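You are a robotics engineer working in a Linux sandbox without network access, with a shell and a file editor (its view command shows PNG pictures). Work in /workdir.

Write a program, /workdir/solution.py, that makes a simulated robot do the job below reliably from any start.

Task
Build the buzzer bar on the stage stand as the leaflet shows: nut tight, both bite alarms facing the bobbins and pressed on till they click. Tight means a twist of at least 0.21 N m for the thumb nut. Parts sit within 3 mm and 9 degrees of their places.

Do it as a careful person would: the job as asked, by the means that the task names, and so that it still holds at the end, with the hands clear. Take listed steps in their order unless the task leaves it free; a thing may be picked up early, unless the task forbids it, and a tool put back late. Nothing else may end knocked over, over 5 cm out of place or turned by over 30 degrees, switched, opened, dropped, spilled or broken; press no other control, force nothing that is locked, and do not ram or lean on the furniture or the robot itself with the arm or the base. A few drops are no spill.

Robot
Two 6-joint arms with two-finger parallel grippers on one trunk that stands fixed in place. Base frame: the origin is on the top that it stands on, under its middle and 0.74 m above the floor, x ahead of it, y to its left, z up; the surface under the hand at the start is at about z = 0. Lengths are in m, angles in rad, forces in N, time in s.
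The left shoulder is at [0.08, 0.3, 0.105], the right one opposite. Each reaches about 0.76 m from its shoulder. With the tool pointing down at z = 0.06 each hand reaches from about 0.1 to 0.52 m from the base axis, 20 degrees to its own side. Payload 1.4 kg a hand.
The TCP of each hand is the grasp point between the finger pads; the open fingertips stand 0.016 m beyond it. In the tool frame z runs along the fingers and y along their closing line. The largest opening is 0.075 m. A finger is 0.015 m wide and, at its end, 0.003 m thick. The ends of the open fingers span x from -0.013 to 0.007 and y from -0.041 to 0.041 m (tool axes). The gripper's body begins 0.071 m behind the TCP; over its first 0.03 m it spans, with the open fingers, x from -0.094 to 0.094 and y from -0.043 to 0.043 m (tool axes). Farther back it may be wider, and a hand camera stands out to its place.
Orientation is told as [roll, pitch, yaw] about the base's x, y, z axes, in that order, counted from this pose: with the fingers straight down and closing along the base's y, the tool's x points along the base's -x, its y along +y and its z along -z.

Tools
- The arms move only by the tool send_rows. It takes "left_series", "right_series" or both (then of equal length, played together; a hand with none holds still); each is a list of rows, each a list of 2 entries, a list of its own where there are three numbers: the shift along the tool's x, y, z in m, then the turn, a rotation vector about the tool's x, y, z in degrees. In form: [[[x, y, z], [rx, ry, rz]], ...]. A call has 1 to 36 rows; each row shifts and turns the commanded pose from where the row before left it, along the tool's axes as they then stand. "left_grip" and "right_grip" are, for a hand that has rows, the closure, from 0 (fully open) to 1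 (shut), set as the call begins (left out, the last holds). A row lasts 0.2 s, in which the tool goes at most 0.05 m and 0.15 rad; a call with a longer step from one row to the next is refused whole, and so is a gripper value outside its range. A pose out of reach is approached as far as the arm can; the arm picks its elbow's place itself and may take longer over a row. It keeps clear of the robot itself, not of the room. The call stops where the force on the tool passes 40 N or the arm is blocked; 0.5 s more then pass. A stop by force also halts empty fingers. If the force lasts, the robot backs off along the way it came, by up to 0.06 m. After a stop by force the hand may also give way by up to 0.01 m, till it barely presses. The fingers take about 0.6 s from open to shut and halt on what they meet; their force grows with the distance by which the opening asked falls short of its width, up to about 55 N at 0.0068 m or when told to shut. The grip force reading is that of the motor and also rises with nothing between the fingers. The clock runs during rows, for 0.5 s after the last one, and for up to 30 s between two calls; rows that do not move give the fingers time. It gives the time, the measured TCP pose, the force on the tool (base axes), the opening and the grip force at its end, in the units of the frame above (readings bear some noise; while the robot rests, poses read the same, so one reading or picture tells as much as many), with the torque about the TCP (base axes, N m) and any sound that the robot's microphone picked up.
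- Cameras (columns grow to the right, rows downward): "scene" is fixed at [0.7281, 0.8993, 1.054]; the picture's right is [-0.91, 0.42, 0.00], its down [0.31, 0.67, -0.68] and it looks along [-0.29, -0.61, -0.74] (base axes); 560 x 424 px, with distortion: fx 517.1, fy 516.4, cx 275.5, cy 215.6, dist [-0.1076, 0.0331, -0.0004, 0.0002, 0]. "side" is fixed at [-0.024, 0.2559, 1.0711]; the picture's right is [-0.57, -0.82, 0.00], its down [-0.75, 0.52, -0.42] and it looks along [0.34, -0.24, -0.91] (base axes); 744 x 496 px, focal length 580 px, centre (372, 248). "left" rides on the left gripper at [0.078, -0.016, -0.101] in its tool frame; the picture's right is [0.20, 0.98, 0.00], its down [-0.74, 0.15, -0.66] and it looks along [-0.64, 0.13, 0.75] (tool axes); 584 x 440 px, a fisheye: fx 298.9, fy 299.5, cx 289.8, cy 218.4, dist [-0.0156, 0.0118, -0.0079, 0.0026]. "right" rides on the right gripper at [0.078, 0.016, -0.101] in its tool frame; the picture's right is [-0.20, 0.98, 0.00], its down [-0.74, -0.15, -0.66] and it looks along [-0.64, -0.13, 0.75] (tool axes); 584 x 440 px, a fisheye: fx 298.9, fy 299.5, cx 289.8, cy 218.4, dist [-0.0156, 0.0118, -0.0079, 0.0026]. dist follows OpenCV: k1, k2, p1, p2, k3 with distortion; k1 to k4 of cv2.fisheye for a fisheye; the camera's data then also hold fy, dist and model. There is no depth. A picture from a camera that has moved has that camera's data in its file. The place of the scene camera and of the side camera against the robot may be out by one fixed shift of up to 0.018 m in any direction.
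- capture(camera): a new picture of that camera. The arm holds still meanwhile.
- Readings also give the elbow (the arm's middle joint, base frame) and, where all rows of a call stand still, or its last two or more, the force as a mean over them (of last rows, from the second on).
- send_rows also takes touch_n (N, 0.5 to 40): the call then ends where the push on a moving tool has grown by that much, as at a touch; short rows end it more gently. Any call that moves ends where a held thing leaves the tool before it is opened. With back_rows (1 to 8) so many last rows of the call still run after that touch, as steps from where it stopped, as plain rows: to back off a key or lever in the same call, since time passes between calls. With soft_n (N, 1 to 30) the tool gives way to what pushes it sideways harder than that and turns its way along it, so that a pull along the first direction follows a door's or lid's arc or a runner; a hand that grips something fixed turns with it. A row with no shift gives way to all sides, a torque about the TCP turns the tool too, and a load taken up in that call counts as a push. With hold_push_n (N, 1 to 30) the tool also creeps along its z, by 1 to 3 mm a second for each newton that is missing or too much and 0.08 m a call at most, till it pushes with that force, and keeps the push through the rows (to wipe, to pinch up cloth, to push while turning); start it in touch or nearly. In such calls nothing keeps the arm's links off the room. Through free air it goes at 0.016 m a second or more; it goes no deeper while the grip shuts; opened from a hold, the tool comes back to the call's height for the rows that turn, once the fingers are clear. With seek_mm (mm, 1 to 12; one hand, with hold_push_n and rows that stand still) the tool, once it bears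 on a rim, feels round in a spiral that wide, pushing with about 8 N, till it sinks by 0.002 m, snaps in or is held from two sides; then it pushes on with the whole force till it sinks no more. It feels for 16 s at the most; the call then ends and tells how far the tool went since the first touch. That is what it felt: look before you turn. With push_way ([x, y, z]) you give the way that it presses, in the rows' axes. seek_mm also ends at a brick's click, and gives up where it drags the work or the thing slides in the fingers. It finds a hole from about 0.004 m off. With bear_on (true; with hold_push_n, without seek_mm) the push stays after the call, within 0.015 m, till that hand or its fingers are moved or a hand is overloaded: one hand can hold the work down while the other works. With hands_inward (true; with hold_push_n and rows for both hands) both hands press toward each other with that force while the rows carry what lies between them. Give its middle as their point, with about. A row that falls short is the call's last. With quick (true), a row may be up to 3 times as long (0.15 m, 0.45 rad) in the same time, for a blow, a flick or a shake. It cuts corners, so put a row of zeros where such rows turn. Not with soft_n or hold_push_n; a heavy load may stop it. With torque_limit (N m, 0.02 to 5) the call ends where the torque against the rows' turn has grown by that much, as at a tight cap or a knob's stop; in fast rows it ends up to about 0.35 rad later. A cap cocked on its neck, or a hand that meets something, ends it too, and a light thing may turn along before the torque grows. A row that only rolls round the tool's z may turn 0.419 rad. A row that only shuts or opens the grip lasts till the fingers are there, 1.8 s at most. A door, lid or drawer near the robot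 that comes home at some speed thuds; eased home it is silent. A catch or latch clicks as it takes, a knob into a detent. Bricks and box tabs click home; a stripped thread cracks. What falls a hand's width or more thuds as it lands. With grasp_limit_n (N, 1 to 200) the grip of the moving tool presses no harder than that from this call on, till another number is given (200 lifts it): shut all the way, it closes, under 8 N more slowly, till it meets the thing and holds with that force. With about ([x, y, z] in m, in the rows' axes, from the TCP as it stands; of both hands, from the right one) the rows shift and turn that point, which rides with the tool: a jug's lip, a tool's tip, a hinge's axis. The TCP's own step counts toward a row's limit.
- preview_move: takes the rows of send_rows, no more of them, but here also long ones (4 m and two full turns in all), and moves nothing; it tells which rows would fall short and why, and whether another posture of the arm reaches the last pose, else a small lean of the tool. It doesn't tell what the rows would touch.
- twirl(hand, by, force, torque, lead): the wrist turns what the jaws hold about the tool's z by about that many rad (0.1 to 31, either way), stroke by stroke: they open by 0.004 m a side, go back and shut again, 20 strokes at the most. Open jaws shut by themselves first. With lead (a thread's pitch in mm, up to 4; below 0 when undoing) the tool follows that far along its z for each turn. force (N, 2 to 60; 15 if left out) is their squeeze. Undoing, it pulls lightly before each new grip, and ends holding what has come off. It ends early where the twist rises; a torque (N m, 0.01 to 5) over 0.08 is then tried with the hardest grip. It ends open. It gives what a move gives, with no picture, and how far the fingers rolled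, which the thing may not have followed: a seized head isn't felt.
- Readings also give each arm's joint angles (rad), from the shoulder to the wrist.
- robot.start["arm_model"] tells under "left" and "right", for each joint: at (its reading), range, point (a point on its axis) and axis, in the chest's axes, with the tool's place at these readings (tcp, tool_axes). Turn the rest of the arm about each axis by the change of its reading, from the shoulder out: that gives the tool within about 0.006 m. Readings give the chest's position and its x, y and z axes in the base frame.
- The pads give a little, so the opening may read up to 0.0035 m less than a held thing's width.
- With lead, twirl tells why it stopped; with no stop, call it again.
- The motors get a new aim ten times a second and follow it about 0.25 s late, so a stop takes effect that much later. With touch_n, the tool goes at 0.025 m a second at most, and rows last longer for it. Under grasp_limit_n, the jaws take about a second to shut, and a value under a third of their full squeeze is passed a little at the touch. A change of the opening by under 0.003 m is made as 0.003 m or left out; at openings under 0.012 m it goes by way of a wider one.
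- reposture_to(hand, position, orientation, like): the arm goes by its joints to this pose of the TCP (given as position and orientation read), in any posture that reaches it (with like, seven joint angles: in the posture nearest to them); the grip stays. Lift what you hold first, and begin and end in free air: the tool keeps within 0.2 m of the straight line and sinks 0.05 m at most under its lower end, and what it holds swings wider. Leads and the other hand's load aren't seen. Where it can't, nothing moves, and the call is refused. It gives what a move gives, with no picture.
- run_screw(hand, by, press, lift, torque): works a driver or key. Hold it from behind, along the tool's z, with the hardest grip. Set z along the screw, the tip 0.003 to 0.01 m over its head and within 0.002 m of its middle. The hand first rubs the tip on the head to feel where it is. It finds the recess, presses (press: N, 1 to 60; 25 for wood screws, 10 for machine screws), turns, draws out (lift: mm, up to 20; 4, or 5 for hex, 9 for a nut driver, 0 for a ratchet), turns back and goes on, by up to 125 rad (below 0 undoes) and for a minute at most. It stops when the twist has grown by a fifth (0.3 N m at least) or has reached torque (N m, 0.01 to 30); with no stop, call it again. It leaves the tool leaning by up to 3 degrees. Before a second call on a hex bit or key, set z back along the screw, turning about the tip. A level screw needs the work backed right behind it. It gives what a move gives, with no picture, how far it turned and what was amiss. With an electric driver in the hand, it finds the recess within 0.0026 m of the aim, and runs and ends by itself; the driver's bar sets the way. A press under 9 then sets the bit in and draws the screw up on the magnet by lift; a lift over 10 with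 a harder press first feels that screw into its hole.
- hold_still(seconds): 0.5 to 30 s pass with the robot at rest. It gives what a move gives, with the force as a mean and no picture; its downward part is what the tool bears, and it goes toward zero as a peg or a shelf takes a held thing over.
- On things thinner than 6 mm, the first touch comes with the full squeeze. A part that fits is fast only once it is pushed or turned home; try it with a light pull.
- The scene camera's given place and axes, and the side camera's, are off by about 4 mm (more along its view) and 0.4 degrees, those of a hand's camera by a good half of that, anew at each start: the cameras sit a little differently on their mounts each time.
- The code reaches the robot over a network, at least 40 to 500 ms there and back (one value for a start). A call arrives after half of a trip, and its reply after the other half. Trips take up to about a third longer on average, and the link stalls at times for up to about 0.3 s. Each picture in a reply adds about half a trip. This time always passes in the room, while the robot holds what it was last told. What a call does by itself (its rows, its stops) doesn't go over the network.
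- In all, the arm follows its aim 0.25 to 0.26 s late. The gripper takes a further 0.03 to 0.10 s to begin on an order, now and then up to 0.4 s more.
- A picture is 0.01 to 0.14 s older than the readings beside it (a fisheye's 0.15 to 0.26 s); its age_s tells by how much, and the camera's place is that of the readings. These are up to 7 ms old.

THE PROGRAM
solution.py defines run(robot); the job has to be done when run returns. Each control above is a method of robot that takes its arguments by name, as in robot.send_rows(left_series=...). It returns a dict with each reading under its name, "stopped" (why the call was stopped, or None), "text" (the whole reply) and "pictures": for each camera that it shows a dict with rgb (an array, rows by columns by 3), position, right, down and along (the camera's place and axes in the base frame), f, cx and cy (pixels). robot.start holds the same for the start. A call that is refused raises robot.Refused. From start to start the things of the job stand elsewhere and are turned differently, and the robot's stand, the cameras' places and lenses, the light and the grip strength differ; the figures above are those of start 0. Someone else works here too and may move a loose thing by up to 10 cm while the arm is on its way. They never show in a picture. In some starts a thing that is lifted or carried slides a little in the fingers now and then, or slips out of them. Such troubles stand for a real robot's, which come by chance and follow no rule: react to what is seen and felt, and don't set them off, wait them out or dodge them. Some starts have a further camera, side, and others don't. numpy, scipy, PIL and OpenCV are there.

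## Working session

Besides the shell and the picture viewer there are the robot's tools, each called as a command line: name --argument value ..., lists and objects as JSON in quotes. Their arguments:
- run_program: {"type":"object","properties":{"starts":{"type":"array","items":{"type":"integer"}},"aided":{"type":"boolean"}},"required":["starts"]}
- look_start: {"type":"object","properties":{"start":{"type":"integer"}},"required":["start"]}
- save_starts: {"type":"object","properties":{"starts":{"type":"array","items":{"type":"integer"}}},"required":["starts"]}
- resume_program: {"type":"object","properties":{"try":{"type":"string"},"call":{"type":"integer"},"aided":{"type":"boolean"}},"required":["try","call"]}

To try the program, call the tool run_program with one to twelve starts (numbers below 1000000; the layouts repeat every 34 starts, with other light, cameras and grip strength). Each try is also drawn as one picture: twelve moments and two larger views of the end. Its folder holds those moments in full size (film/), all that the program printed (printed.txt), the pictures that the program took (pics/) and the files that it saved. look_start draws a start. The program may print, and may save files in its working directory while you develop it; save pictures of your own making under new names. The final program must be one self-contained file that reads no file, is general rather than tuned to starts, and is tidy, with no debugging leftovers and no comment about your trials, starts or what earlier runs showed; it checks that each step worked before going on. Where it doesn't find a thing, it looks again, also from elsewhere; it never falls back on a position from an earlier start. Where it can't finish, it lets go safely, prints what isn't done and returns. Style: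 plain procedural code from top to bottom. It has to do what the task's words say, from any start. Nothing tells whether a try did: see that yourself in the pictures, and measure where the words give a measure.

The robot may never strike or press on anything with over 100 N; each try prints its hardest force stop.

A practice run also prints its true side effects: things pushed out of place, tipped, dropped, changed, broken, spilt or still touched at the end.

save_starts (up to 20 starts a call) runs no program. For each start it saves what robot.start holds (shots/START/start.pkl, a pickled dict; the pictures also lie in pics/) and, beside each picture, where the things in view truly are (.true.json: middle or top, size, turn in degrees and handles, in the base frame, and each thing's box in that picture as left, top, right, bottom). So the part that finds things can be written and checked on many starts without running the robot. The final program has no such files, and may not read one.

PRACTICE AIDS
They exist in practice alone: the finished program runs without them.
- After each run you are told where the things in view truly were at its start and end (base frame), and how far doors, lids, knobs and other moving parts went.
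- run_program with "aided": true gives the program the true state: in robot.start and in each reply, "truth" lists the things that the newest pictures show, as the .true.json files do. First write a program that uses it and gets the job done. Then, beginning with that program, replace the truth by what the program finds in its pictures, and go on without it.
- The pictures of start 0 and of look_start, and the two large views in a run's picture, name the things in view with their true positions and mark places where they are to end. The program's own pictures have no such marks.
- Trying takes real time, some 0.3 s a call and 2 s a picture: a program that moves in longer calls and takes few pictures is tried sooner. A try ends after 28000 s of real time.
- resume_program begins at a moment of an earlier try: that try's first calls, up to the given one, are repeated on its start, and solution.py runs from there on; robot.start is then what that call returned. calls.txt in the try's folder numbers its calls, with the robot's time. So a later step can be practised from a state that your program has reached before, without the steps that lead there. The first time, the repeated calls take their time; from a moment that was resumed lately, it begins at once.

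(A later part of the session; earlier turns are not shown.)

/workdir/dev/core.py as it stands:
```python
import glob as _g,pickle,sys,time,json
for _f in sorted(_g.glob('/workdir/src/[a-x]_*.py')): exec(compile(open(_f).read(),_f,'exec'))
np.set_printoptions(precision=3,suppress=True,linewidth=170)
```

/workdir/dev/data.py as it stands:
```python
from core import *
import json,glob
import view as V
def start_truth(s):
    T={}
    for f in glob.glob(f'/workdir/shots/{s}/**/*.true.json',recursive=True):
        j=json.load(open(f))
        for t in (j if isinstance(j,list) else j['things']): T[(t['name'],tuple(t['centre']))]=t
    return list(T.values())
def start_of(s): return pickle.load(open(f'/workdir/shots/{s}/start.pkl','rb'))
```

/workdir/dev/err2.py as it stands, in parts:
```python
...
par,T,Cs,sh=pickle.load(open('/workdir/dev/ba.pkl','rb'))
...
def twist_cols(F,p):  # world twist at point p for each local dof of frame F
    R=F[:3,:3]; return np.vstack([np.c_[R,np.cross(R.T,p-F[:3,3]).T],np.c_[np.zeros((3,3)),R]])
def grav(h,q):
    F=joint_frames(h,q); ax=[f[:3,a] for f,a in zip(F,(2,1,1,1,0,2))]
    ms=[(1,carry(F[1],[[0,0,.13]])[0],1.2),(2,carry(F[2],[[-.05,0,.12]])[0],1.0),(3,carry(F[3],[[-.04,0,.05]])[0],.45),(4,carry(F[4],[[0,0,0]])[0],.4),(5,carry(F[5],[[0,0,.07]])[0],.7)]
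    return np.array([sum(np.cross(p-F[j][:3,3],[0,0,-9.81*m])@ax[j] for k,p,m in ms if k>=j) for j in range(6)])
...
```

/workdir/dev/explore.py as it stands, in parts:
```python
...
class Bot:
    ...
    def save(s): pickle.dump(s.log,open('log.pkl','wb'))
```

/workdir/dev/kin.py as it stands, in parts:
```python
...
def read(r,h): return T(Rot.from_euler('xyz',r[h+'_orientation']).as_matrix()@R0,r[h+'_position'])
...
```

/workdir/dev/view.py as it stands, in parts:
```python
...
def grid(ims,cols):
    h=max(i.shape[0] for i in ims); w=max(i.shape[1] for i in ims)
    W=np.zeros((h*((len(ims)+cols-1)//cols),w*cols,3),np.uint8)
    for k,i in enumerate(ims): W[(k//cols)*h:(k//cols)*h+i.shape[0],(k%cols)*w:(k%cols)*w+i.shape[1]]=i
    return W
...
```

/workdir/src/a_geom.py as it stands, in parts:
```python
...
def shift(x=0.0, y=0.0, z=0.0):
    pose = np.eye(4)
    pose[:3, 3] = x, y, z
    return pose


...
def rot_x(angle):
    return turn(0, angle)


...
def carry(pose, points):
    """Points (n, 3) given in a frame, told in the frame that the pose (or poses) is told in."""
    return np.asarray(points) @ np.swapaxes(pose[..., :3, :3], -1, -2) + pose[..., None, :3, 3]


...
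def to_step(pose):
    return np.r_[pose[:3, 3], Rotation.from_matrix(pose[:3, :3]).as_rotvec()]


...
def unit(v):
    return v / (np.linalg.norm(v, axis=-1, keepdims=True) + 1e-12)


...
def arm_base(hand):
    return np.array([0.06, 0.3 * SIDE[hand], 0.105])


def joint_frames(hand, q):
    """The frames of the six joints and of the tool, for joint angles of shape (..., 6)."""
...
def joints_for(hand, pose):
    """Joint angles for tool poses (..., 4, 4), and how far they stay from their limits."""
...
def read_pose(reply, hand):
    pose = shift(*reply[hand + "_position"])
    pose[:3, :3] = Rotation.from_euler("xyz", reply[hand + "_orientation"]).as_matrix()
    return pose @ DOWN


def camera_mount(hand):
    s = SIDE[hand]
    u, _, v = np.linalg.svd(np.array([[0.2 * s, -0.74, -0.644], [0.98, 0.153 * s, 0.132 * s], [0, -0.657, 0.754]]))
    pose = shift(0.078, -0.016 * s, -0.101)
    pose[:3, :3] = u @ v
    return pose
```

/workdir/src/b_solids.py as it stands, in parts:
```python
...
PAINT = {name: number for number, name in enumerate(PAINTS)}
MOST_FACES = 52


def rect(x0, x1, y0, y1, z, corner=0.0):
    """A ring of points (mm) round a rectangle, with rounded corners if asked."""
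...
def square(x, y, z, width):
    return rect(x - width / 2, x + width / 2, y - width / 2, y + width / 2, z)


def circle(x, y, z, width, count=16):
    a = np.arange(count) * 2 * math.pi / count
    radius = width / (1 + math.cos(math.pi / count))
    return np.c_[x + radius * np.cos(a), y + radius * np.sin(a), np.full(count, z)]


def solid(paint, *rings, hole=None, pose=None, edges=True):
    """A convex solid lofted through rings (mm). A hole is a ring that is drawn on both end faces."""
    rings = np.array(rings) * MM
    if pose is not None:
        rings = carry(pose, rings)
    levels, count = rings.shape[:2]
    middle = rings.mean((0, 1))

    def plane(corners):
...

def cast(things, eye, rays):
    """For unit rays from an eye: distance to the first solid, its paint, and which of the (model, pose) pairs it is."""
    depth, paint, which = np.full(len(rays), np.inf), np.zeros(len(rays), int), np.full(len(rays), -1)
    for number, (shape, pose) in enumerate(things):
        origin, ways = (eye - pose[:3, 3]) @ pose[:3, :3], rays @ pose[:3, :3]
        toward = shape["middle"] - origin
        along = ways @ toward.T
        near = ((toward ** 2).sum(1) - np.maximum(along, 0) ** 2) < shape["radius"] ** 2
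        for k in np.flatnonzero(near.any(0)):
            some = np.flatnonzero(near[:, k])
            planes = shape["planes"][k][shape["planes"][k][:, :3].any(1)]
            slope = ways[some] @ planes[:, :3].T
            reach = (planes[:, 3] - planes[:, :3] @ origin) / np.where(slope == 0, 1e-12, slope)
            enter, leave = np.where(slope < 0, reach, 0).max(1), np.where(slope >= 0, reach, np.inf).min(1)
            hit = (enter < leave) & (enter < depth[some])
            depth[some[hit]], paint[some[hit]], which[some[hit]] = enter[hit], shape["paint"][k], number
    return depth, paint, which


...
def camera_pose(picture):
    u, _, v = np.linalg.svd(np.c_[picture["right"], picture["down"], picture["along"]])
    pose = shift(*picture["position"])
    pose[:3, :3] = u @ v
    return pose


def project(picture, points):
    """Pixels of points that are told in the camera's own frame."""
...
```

View /workdir/pics/a.png

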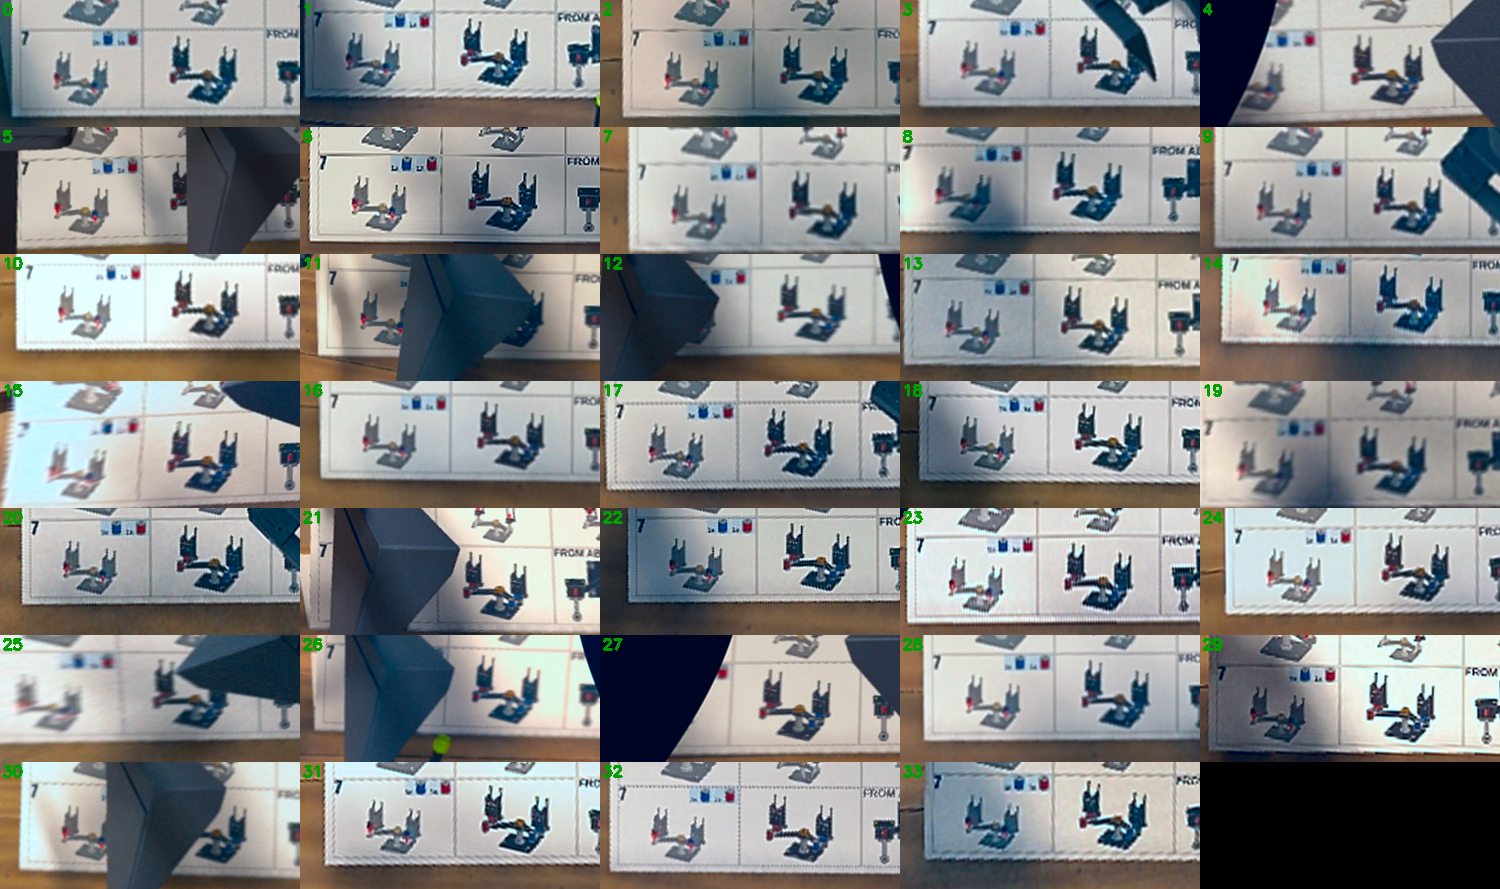

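```bash
cd /workdir; python - <<'E'
import re
s=open('src/b_solids.py').read()
old=s[s.index('def solid('):s.index('def cast(')]
new='''def face_plane(corners, middle):
    spokes = corners - corners.mean(0)
    normal = unit(np.cross(spokes, np.roll(spokes, -1, 0)).sum(0))
    normal *= np.sign(normal @ (corners.mean(0) - middle))
    return np.r_[normal, (corners @ normal).max()]


def faces_of(rings):
    """The planes of the two ends, and row by row those of the sides, of a solid lofted through rings."""
    middle, count = rings.mean((0, 1)), rings.shape[1]
    sides = [[face_plane(np.array([a[i], a[(i + 1) % count], b[(i + 1) % count], b[i]]), middle) for i in range(count)]
             for a, b in zip(rings, rings[1:])]
    return [face_plane(rings[0], middle), face_plane(rings[-1], middle)], sides


def solid(paint, *rings, hole=None, pose=np.eye(4), edges=True):
    """A convex solid lofted through rings (mm), with a six-sided hull. A hole is a ring drawn on both end faces."""
    rings = np.array(rings, float)
    low, high = rings.min((0, 1)), rings.max((0, 1))
    hull = rings if rings.shape[:2] == (2, 4) else [rect(low[0], high[0], low[1], high[1], z) for z in (low[2], high[2])]
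    rings, hull = carry(pose, rings * MM), carry(pose, np.array(hull) * MM)
    levels, count = rings.shape[:2]
    ends, sides = faces_of(rings)
    lines = []
    for k, i in itertools.product(range(levels), range(count)):
        below, above = ends[0] if k == 0 else sides[k - 1][i], ends[1] if k == levels - 1 else sides[k][i]
        lines.append((rings[k, i], rings[k, (i + 1) % count], below[:3], above[:3], 0))
        if k < levels - 1:
            lines.append((rings[k, i], rings[k + 1, i], sides[k][i - 1][:3], sides[k][i][:3], int(count > 6)))
    if hole is not None:
        for end, ring in zip(ends, rings[[0, -1]]):
            rim = np.c_[hole[:, :2] * MM, np.full(len(hole), ring[0, 2])]
            lines += [(a, b, end[:3], end[:3], 2) for a, b in zip(rim, np.roll(rim, -1, 0))]
    hull_ends, hull_sides = faces_of(hull)
    middle = hull.mean((0, 1))
    return dict(paint=PAINT[paint], points=rings.reshape(-1, 3), planes=np.vstack([ends] + sides),
                lines=lines if edges else [], middle=middle, radius=np.linalg.norm(hull - middle, axis=2).max(),
                corners=hull.reshape(8, 3), walls=np.vstack([hull_ends] + hull_sides))


def block(paint, x0, x1, y0, y1, z0, z1, **more):
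    return solid(paint, rect(x0, x1, y0, y1, z0), rect(x0, x1, y0, y1, z1), **more)


def rod(paint, x, y, z0, z1, width, **more):
    return solid(paint, circle(x, y, z0, width), circle(x, y, z1, width), **more)


def model(solids, spacing=1.5 * MM):
    """Gathers solids into arrays, with sample points along all their edges."""
    shape = {key: np.array([s[key] for s in solids]) for key in ("paint", "middle", "radius", "corners", "walls")}
    points = np.vstack([s["points"] for s in solids])
    centre = (points.min(0) + points.max(0)) / 2
    shape.update(planes=[s["planes"] for s in solids], points=points, centre=centre,
                 size=np.linalg.norm(points - centre, axis=1).max())
    lines = [line + (number,) for number, s in enumerate(solids) for line in s["lines"]]
    if lines:
        a, b, first, second, kind, owner = (np.array(column) for column in zip(*lines))
        length = np.linalg.norm(b - a, axis=1)
        counts = np.maximum(1, np.round(length / spacing)).astype(int)
        line = np.repeat(np.arange(len(lines)), counts)
        share = np.concatenate([(np.arange(n) + 0.5) / n for n in counts])
        shape.update(at=a[line] + (b - a)[line] * share[:, None], way=unit(b - a)[line], first=first[line],
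                     second=second[line], kind=kind[line], owner=owner[line], length=(length / counts)[line])
    return shape


'''
s=s.replace(old,new).replace('MOST_FACES = 52\n','')
s=s.replace('''planes = shape["planes"][k][shape["planes"][k][:, :3].any(1)]''','''planes = shape["planes"][k]''')
open('src/b_solids.py','w').write(s)
E
cat > src/c_models.py <<'E'


# ---------------------------------------------------------------- the things of the job
# Measures in mm. Seen from the front of the finished set, x runs to the right, y to the back and z up.

def stand_solids():
    washers = [rod("steel", 44 * i, 31.5 * j, 7.5, 8.4, 17.7) for i in (-1, 1) for j in (-1, 1)]
    return [block("black", -54.3, 54.3, -41.7, 41.7, 0, 7.5), *washers,
            solid("steel", circle(0, 0, 7.5, 34), circle(0, 0, 13.4, 34), circle(0, 0, 17.5, 22)),
            rod("steel", 0, 0, 17.5, 55.4, 21.8), rod("steel", 0, 0, 55.4, 61.5, 27),
            solid("steel", square(0, 0, 61.5, 11.9), square(0, 0, 71.4, 11.9), square(0, 0, 74.3, 8)),
            rod("steel", 0, 0, 74.3, 91, 7.7)]


def bar_solids():
    solids = [block("black", -14.3, 14.3, -14.3, 14.3, 0, 12.8, hole=square(0, 0, 0, 12.4))]
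    for s in (-1, 1):
        a, b = np.array([13 * s, 1.8]), np.array([85 * s, -36])
        across = unit((b - a)[::-1] * [-1, 1]) * 6.4
        ring = np.array([a - across, b - across, b + across, a + across])
        solids += [solid("black", np.c_[ring, [0] * 4], np.c_[ring, [12.8] * 4]), rod("black", 85 * s, -30, 0, 13, 29),
                   solid("steel", *(square(85 * s, -30, z, width) for z, width in ((13, 9.8), (40.5, 9.8), (43.6, 6))))]
    return solids


def arm_solids():
    return [block("steel", -12.8, 12.8, -12.8, 12.8, 0, 6.9, hole=square(0, 0, 0, 10.8)),
            block("steel", -4.7, 4.7, -50.5, -12, 0, 6.8), rod("steel", 0, -58, 0, 6.8, 18.8),
            rod("steel", 0, -58, 6.8, 27.2, 3.6)]


def ears_solids():
    rods = [part for x in (-18, 18) for part in (rod("grey", x, 24, 6.6, 112, 5.2), rod("lime", x, 24, 112, 119.3, 6.7))]
    return [block("black", -12.7, 12.7, -12.7, 14.5, 0, 6.8, hole=square(0, 0, 0, 10.9)),
            block("black", -23.5, 23.5, 13.6, 29.7, 0, 6.6), *rods]


def alarm_solids(colour):
    horns = [solid("grey", rect(*sorted((4.1 * s, 21 * s)), -11.4, 11.4, 62.5),
                   rect(*sorted((14.9 * s, 20 * s)), -11.4, 11.4, 85.5)) for s in (-1, 1)]
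    body = solid("grey", rect(-18.5, 18.5, -11.5, 11.5, 13.6, 1.5), rect(-20.7, 20.7, -13.7, 13.7, 16.4, 2.9),
                 rect(-20.7, 20.7, -13.7, 13.7, 62.5, 2.9))
    knobs = [rod("steel", x, 45, 13.7, 19.5, 10, pose=rot_x(math.pi / 2), edges=False) for x in (-10, 10)]
    return [block(colour, -10.7, 10.7, -10.7, 10.7, 0, 13.6, hole=square(0, 0, 0, 11)), body, *horns, *knobs]


def bobbin_solids(colour):
    return [rod("steel", 0, 0, 0, 4.5, 19.4), rod(colour, 0, 0, 4.5, 22.6, 19),
            rod("steel", 0, 0, 22.6, 26.6, 19.4, hole=circle(0, 0, 0, 5.6, 10))]


def nut_solids():
    return [rod("brass", 0, 0, 0, 11.5, 29.4, hole=circle(0, 0, 0, 8.5, 10))]


def peg_solids():
    return [block("wood", -34.6, 34.6, -34.6, 34.6, 0, 11), rod("wood", 0, 0, 11, 22.6, 7)]


def leaflet_solids():
    return [block("paper", -210, 210, 0, 3, 0, 305, pose=shift(0, -0.0965, 0.002) @ rot_x(-30 * DEG)),
            solid("paper", rect(-170, 170, -80, 96, 0), rect(-170, 170, 15, 20, 180), edges=False)]


WALL = model([block("table", -900, 900, 105, 200, 0, 900, edges=False)])


# ---------------------------------------------------------------- the robot's shape

OPEN = 0.075
FINGER_RINGS = ((16, -1, 6, 2.5), (-12, -24, 7, 6), (-35, -42, 7, 15), (-48, -65, 7, 20), (-56, -100, 7, 24),
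                (-69, -100, 7, 24))


def finger_solids(side):
    rings = [np.array([(x1, 0, z), (x1, side * thick, z), (x0, side * thick, z), (x0, 0, z)])
             for z, x0, x1, thick in FINGER_RINGS]
    return [solid("hand", a, b) for a, b in zip(rings, rings[1:])]


def palm_solids(hand):
    camera = camera_mount(hand)
    return [block("hand", -92, 7, -45, 45, -95, -62), rod("hand", -44, 0, -150, -95, 62),
            block("hand", -16, 16, -16, 16, -34, -2, pose=camera),
            solid("hand", *([(x, y + j, z + k) for j, k in ((-7, -7), (7, -7), (7, 7), (-7, 7))]
                            for x, y, z in ((-15, 0, -125), (80, -16 * SIDE[hand], -118))))]


FINGERS = {side: model(finger_solids(side)) for side in (-1, 1)}
PALMS = {hand: model(palm_solids(hand)) for hand in HANDS}
LINKS = [model([block("hand", *size, edges=False) for size in sizes]) for sizes in (
    [(-35, 55, -45, 45, -50, 35)],
    [(-30, 30, -33, 33, -20, 215), (-34, 34, -45, 45, 215, 298)],
    [(-90, 30, -33, 33, -32, 40), (-88, -32, -30, 30, 40, 190), (-92, -28, -40, 40, 190, 278)],
    [(-90, 30, -33, 33, 20, 106)],
    [(-36, 36, -32, 32, -32, 20)])]
FIXTURES = model([rod("hand", 0, 0, 0, 70, 104, edges=False), rod("hand", 0, 0, 70, 900, 56, edges=False)]
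                 + [block("hand", 20, 100, y - 42, y + 42, 0, 60, edges=False) for y in (-300, 300)]
                 + [block("hand", 10, 112, y - 102, y + 102, 0, 6, edges=False) for y in (-300, 300)])


def hand_bodies(hand, tool, opening):
    return [(FINGERS[side], tool @ shift(0, side * opening / 2, 0)) for side in (-1, 1)] + [(PALMS[hand], tool)]
E
cd dev; cat > t5.py <<'E'
from data import *
def bodies(h,q,op):
    F=joint_frames(h,q); return list(zip(LINKS,F))+hand_bodies(h,F[6],op)
def wire(im,w,C,B):
    for m,P in B:
        for c in m['corners']:
            X=carry(inv(C)@P,c)
            for i in range(4):
                for a,b in((i,(i+1)%4),(4+i,4+(i+1)%4),(i,i+4)):
                    Y=np.linspace(X[a],X[b],12)
                    if Y[:,2].min()>0.02: cv2.polylines(im,[w(Y).astype(np.int32)],False,(0,255,0),1)
if __name__=='__main__':
  ims=[]
  for s,c in ((0,'scene'),(32,'scene'),(9,'side'),(13,'scene')):
    d=start_of(s);p=d['pictures'][c];C=camera_pose(p)
    B=[(FIXTURES,np.eye(4))]+[b for h in HANDS for b in bodies(h,joints_for(h,read_pose(d,h))[0],0.075)]
    k=760/p['rgb'].shape[1]; im=cv2.resize((255*(p['rgb']/255)**0.7).astype(np.uint8),None,fx=k,fy=k,interpolation=cv2.INTER_CUBIC)
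    wire(im,lambda X:project(p,X)*k,C,B); ims.append(im)
  V.save(V.grid(ims,2))
E
python t5.py
```

```text
(no output)
```

View /workdir/pics/a.png

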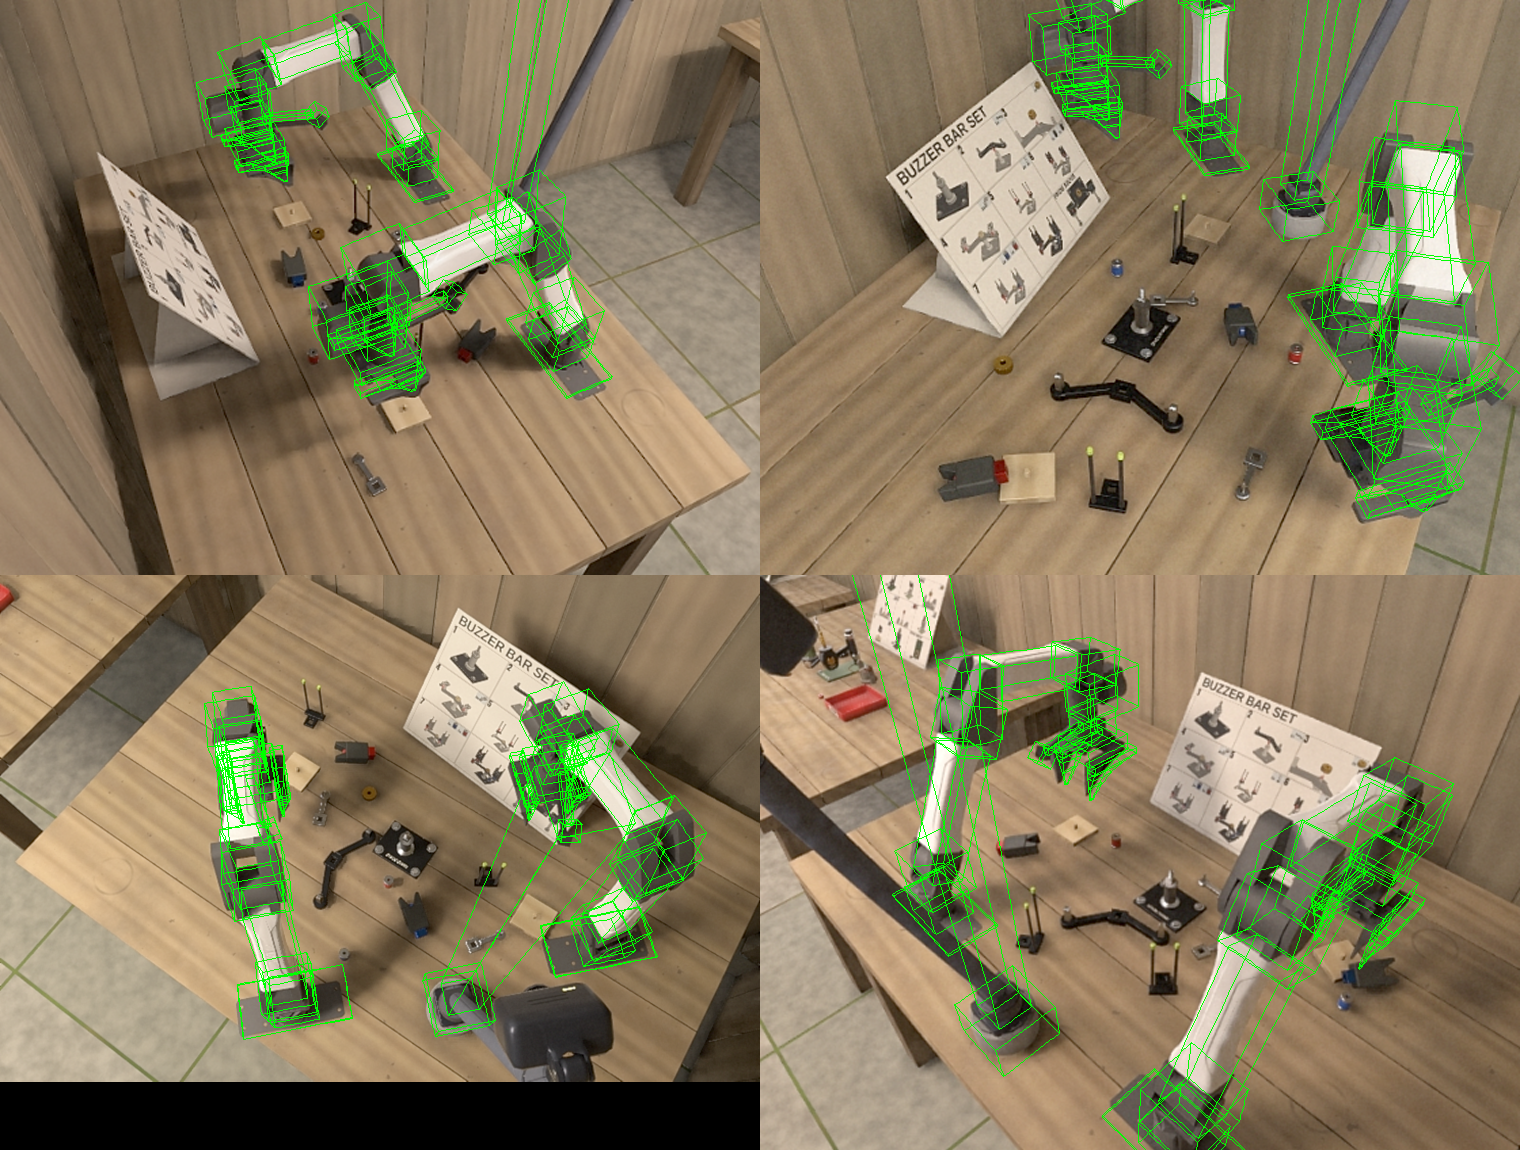

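```bash
cd /workdir/dev; cat > err3.py <<'E'
exec(open('err2.py').read().split("for h in HANDS:")[0])
for h in HANDS:
    rows=[];Y=[];prev=None;info=[]
    for i,(l,C) in enumerate(zip(L,Cs)):
        if l['h']!=h: continue
        Cr=camera_pose(l['pic']);K=camera_mount(h);Mr=Cr@inv(K);Mt=C@inv(K);q=joints_for(h,Mr)[0];F=joint_frames(h,q);p=Mr[:3,3]
        rot=to_step(Mt@inv(Mr))[3:]
        J=np.array([twist_cols(F[j],p)[:,3+a] for j,a in enumerate((2,1,1,1,0,2))]).T
        d=np.zeros(6) if prev is None else np.sign(q-prev)*(abs(q-prev)>0.03); prev=q
        rows.append(dict(off=J,tool=twist_cols(F[6],p),base=twist_cols(shift(*arm_base(h)),p),gain=J*q,grav=J*grav(h,q),gsign=J*np.tanh(grav(h,q)/0.1),back=J*d))
        Y.append(np.r_[Mt[:3,3]-p,rot]); info.append((i,q,grav(h,q),J,sh[i],l['tag']))
    W=np.array([1000]*3+[200]*3)
    for keys in(['off','tool','base'],['off','tool','base','grav'],['off','tool','base','gsign'],['off','tool','base','gain'],['off','tool','base','back'],['off','tool','base','grav','gsign']):
        A=np.vstack([np.hstack([r[k] for k in keys])*W[:,None] for r in rows]);y=np.concatenate([v*W for v in Y])
        x=np.linalg.solve(A.T@A+np.eye(A.shape[1])*500,A.T@y);res=(y-A@x).reshape(-1,6)/W
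        print(h,keys,'rms mm',res[:,:3].std(0)*1e3,'deg',res[:,3:].std(0)/DEG, x[18:]/DEG)
        if len(keys)==3 and h=='right':
            for r,(i,q,g,J,s,t) in zip(res,info): print(i,t[:10].ljust(10),round(s,2),q,'g',g[1:5],'res',r[:3]*1e3,r[3:]/DEG)
E
python err3.py
```

```text
left ['off', 'tool', 'base'] rms mm [0.38 0.65 0.41] deg [0.11 0.14 0.16] []
left ['off', 'tool', 'base', 'grav'] rms mm [0.39 0.59 0.34] deg [0.08 0.1  0.16] [ 0.    0.05  0.07  0.25  0.45 -0.  ]
left ['off', 'tool', 'base', 'gsign'] rms mm [0.38 0.65 0.41] deg [0.11 0.14 0.16] [ 0.    0.52  0.15  0.27  0.02 -0.  ]
left ['off', 'tool', 'base', 'gain'] rms mm [0.38 0.58 0.35] deg [0.08 0.1  0.15] [ 0.12  0.52  0.05 -0.34  0.   -0.08]
left ['off', 'tool', 'base', 'back'] rms mm [0.3  0.46 0.37] deg [0.11 0.14 0.15] [-0.08 -0.04 -0.05 -0.02 -0.04 -0.05]
left ['off', 'tool', 'base', 'grav', 'gsign'] rms mm [0.38 0.55 0.35] deg [0.08 0.1  0.15] [ 0.    0.05  0.06  0.36 -1.37 -0.    0.    0.19 -0.13 -1.13  0.47 -0.  ]
right ['off', 'tool', 'base'] rms mm [1.65 0.97 1.64] deg [0.11 0.37 0.16] []
27 red bobbin 0.73 [0.56 0.8  0.91 1.37 0.19 1.27] g [11.14  5.32  0.27 -0.09] res [-2.49 -0.53 -0.11] [-0.11  0.11  0.34]
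28 red bobbin 0.76 [ 0.57  0.83  0.86  1.21  0.   -0.01] g [11.56  5.58  0.55 -0.  ] res [-0.89 -2.47 -0.98] [-0.11  0.02 -0.15]
29 red bobbin 0.75 [ 0.59  0.8   0.86  1.39 -0.19 -1.28] g [11.18  5.32  0.3   0.09] res [ 0.57 -0.55 -1.69] [ 0.2  -0.21 -0.08]
30 red bobbin 0.69 [ 0.57  0.2   1.75  0.59 -0.01 -0.01] g [7.68 6.06 0.99 0.  ] res [0.06 0.3  0.17] [-0.08  0.01 -0.05]
31 bobbin arm 0.7 [0.26 0.41 1.56 1.1  0.19 1.2 ] g [ 8.6   5.35  0.28 -0.09] res [-1.6   0.67 -0.86] [0.04 0.07 0.36]
32 bobbin arm 0.75 [ 0.34  0.67  1.2   1.28  0.   -0.01] g [10.29  5.27  0.17 -0.  ] res [-0.3   0.39 -1.08] [-0.01 -0.27  0.1 ]
33 bobbin arm 0.71 [ 0.42  0.45  1.46  1.16 -0.19 -1.22] g [8.92 5.36 0.27 0.09] res [ 0.06  0.39 -0.5 ] [ 0.07  0.05 -0.  ]
34 bobbin arm 0.71 [ 0.33  0.11  2.03  0.4  -0.02 -0.02] g [6.79 5.88 0.99 0.01] res [-0.56  1.01 -0.3 ] [-0.06  0.19 -0.06]
35 snag ears  0.85 [-0.05  0.61  1.25  1.2   0.18  1.14] g [10.05  5.4   0.3  -0.09] res [ 7.35 -1.33  7.57] [ 0.13 -1.81 -0.13]
36 snag ears  0.86 [ 0.08  0.72  1.04  1.14 -0.   -0.02] g [10.99  5.61  0.53  0.  ] res [-1.71  0.89 -2.36] [-0.01  0.35  0.2 ]
37 snag ears  0.77 [ 0.22  0.7   1.1   1.27 -0.18 -1.17] g [10.65  5.37  0.28  0.09] res [-1.12  0.08 -2.08] [ 0.15  0.15 -0.05]
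38 snag ears  0.73 [0.11 0.01 1.99 0.54 0.   0.01] g [ 6.13  6.03  0.99 -0.  ] res [-0.39  0.23 -0.36] [ 0.01  0.24 -0.07]
39 blue bobbi 0.65 [0.39 0.19 1.85 1.03 0.18 1.18] g [ 6.81  5.3   0.29 -0.09] res [-0.11 -0.99  0.26] [ 0.08 -0.03 -0.  ]
40 blue bobbi 0.7 [ 0.49  0.41  1.59  1.13  0.   -0.01] g [ 8.49  5.22  0.19 -0.  ] res [ 1.33 -0.01  0.18] [ 0.15 -0.39 -0.09]
41 blue bobbi 0.65 [ 0.63  0.27  1.82  0.98 -0.17 -1.16] g [7.39 5.25 0.29 0.08] res [0.33 0.61 0.91] [-0.03 -0.07 -0.1 ]
42 blue bobbi 0.7 [ 0.47 -0.11  2.25  0.4  -0.02 -0.03] g [4.96 5.87 0.99 0.01] res [-0.44  1.23  0.69] [ 0.   -0.07 -0.04]
43 thumb nut  0.73 [0.53 0.5  1.42 1.14 0.19 1.22] g [ 9.27  5.37  0.28 -0.09] res [ 0.14 -1.21  0.71] [-0.09  0.12 -0.01]
44 thumb nut  0.73 [0.63 0.51 1.28 1.35 0.01 0.02] g [ 9.25  5.27  0.17 -0.  ] res [ 1.62 -0.02 -0.12] [ 0.15 -0.26 -0.01]
45 thumb nut  0.73 [ 0.68  0.55  1.34  1.18 -0.18 -1.22] g [9.65 5.37 0.27 0.09] res [ 0.55 -0.12  0.43] [ 0.1  -0.1  -0.08]
46 thumb nut  0.73 [ 0.61  0.01  2.12  0.42 -0.   -0.01] g [5.97 5.88 0.98 0.  ] res [-0.24  0.7   0.53] [0.01 0.07 0.01]
47 blue bite  0.73 [0.47 0.77 0.94 1.18 0.   0.01] g [11.27  5.6   0.55 -0.  ] res [-1.68 -0.41 -1.34] [-0.1  -0.05  0.07]
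48 blue bite  0.64 [ 0.45  0.57  1.35  0.62 -0.   -0.01] g [10.45  6.07  0.99  0.  ] res [-0.84  0.16 -1.23] [-0.19  0.15 -0.23]
49 peg block  0.87 [0.02 0.2  1.6  1.29 0.19 1.28] g [ 6.95  5.35  0.26 -0.09] res [-0.78  0.6  -0.6 ] [0.14 0.2  0.15]
50 peg block  0.7 [0.04 0.34 1.67 1.13 0.01 0.01] g [ 7.95  5.21  0.18 -0.  ] res [ 0.24 -0.16 -0.13] [-0.16  0.18 -0.11]
51 peg block  0.72 [ 0.    0.2   1.71  1.18 -0.19 -1.32] g [6.98 5.34 0.25 0.09] res [ 1.03  1.76 -1.3 ] [0.13 0.51 0.27]
52 peg block  0.72 [ 0.   -0.05  2.21  0.39 -0.02 -0.03] g [5.42 5.85 0.99 0.01] res [-1.77  0.25 -0.8 ] [ 0.01  0.19 -0.29]
53 stand      0.72 [0.67 0.62 1.3  1.15 0.19 1.18] g [10.08  5.38  0.29 -0.09] res [-0.62  0.23  0.71] [-0.1   0.04  0.29]
54 stand      0.72 [ 0.76  0.76  1.03  1.1   0.   -0.02] g [11.25  5.64  0.54 -0.  ] res [ 1.06 -1.59  0.08] [-0.11 -0.05 -0.12]
55 stand      0.7 [ 0.88  0.69  1.06  1.32 -0.18 -1.2 ] g [10.55  5.36  0.28  0.09] res [ 1.06 -0.24  0.13] [ 0.1   0.04 -0.02]
56 stand      0.71 [ 0.77  0.36  1.77  0.41 -0.01 -0.01] g [8.8  5.89 0.99 0.  ] res [0.02 0.01 1.17] [-0.04 -0.08 -0.06]
57 stand      0.77 [0.86 0.28 1.9  0.34 0.44 0.53] g [ 8.06  5.81  0.99 -0.17] res [ 1.24 -1.88  1.35] [-0.18  0.12 -0.18]
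58 stand      0.69 [ 0.57  0.09  2.04  0.44 -0.51 -0.66] g [6.54 5.82 0.92 0.2 ] res [-1.08  2.02  0.96] [ 0.04 -0.16 -0.14]
right ['off', 'tool', 'base', 'grav'] rms mm [1.6  0.83 1.61] deg [0.09 0.38 0.15] [ 0.    0.04 -0.07  0.58 -0.54  0.  ]
right ['off', 'tool', 'base', 'gsign'] rms mm [1.6  0.87 1.64] deg [0.09 0.37 0.17] [ 0.    0.37 -0.12  4.31 -0.36  0.  ]
right ['off', 'tool', 'base', 'gain'] rms mm [1.6  0.79 1.6 ] deg [0.1  0.37 0.16] [-0.25 -0.11 -0.23 -0.36  0.6  -0.06]
right ['off', 'tool', 'base', 'back'] rms mm [1.57 0.9  1.61] deg [0.09 0.35 0.16] [-0.08 -0.02  0.04 -0.1   0.01  0.02]
right ['off', 'tool', 'base', 'grav', 'gsign'] rms mm [1.59 0.81 1.61] deg [0.09 0.38 0.16] [ 0.    0.04 -0.04  0.41 -0.94  0.    0.    0.07 -0.03  3.11 -0.02  0.  ]
```

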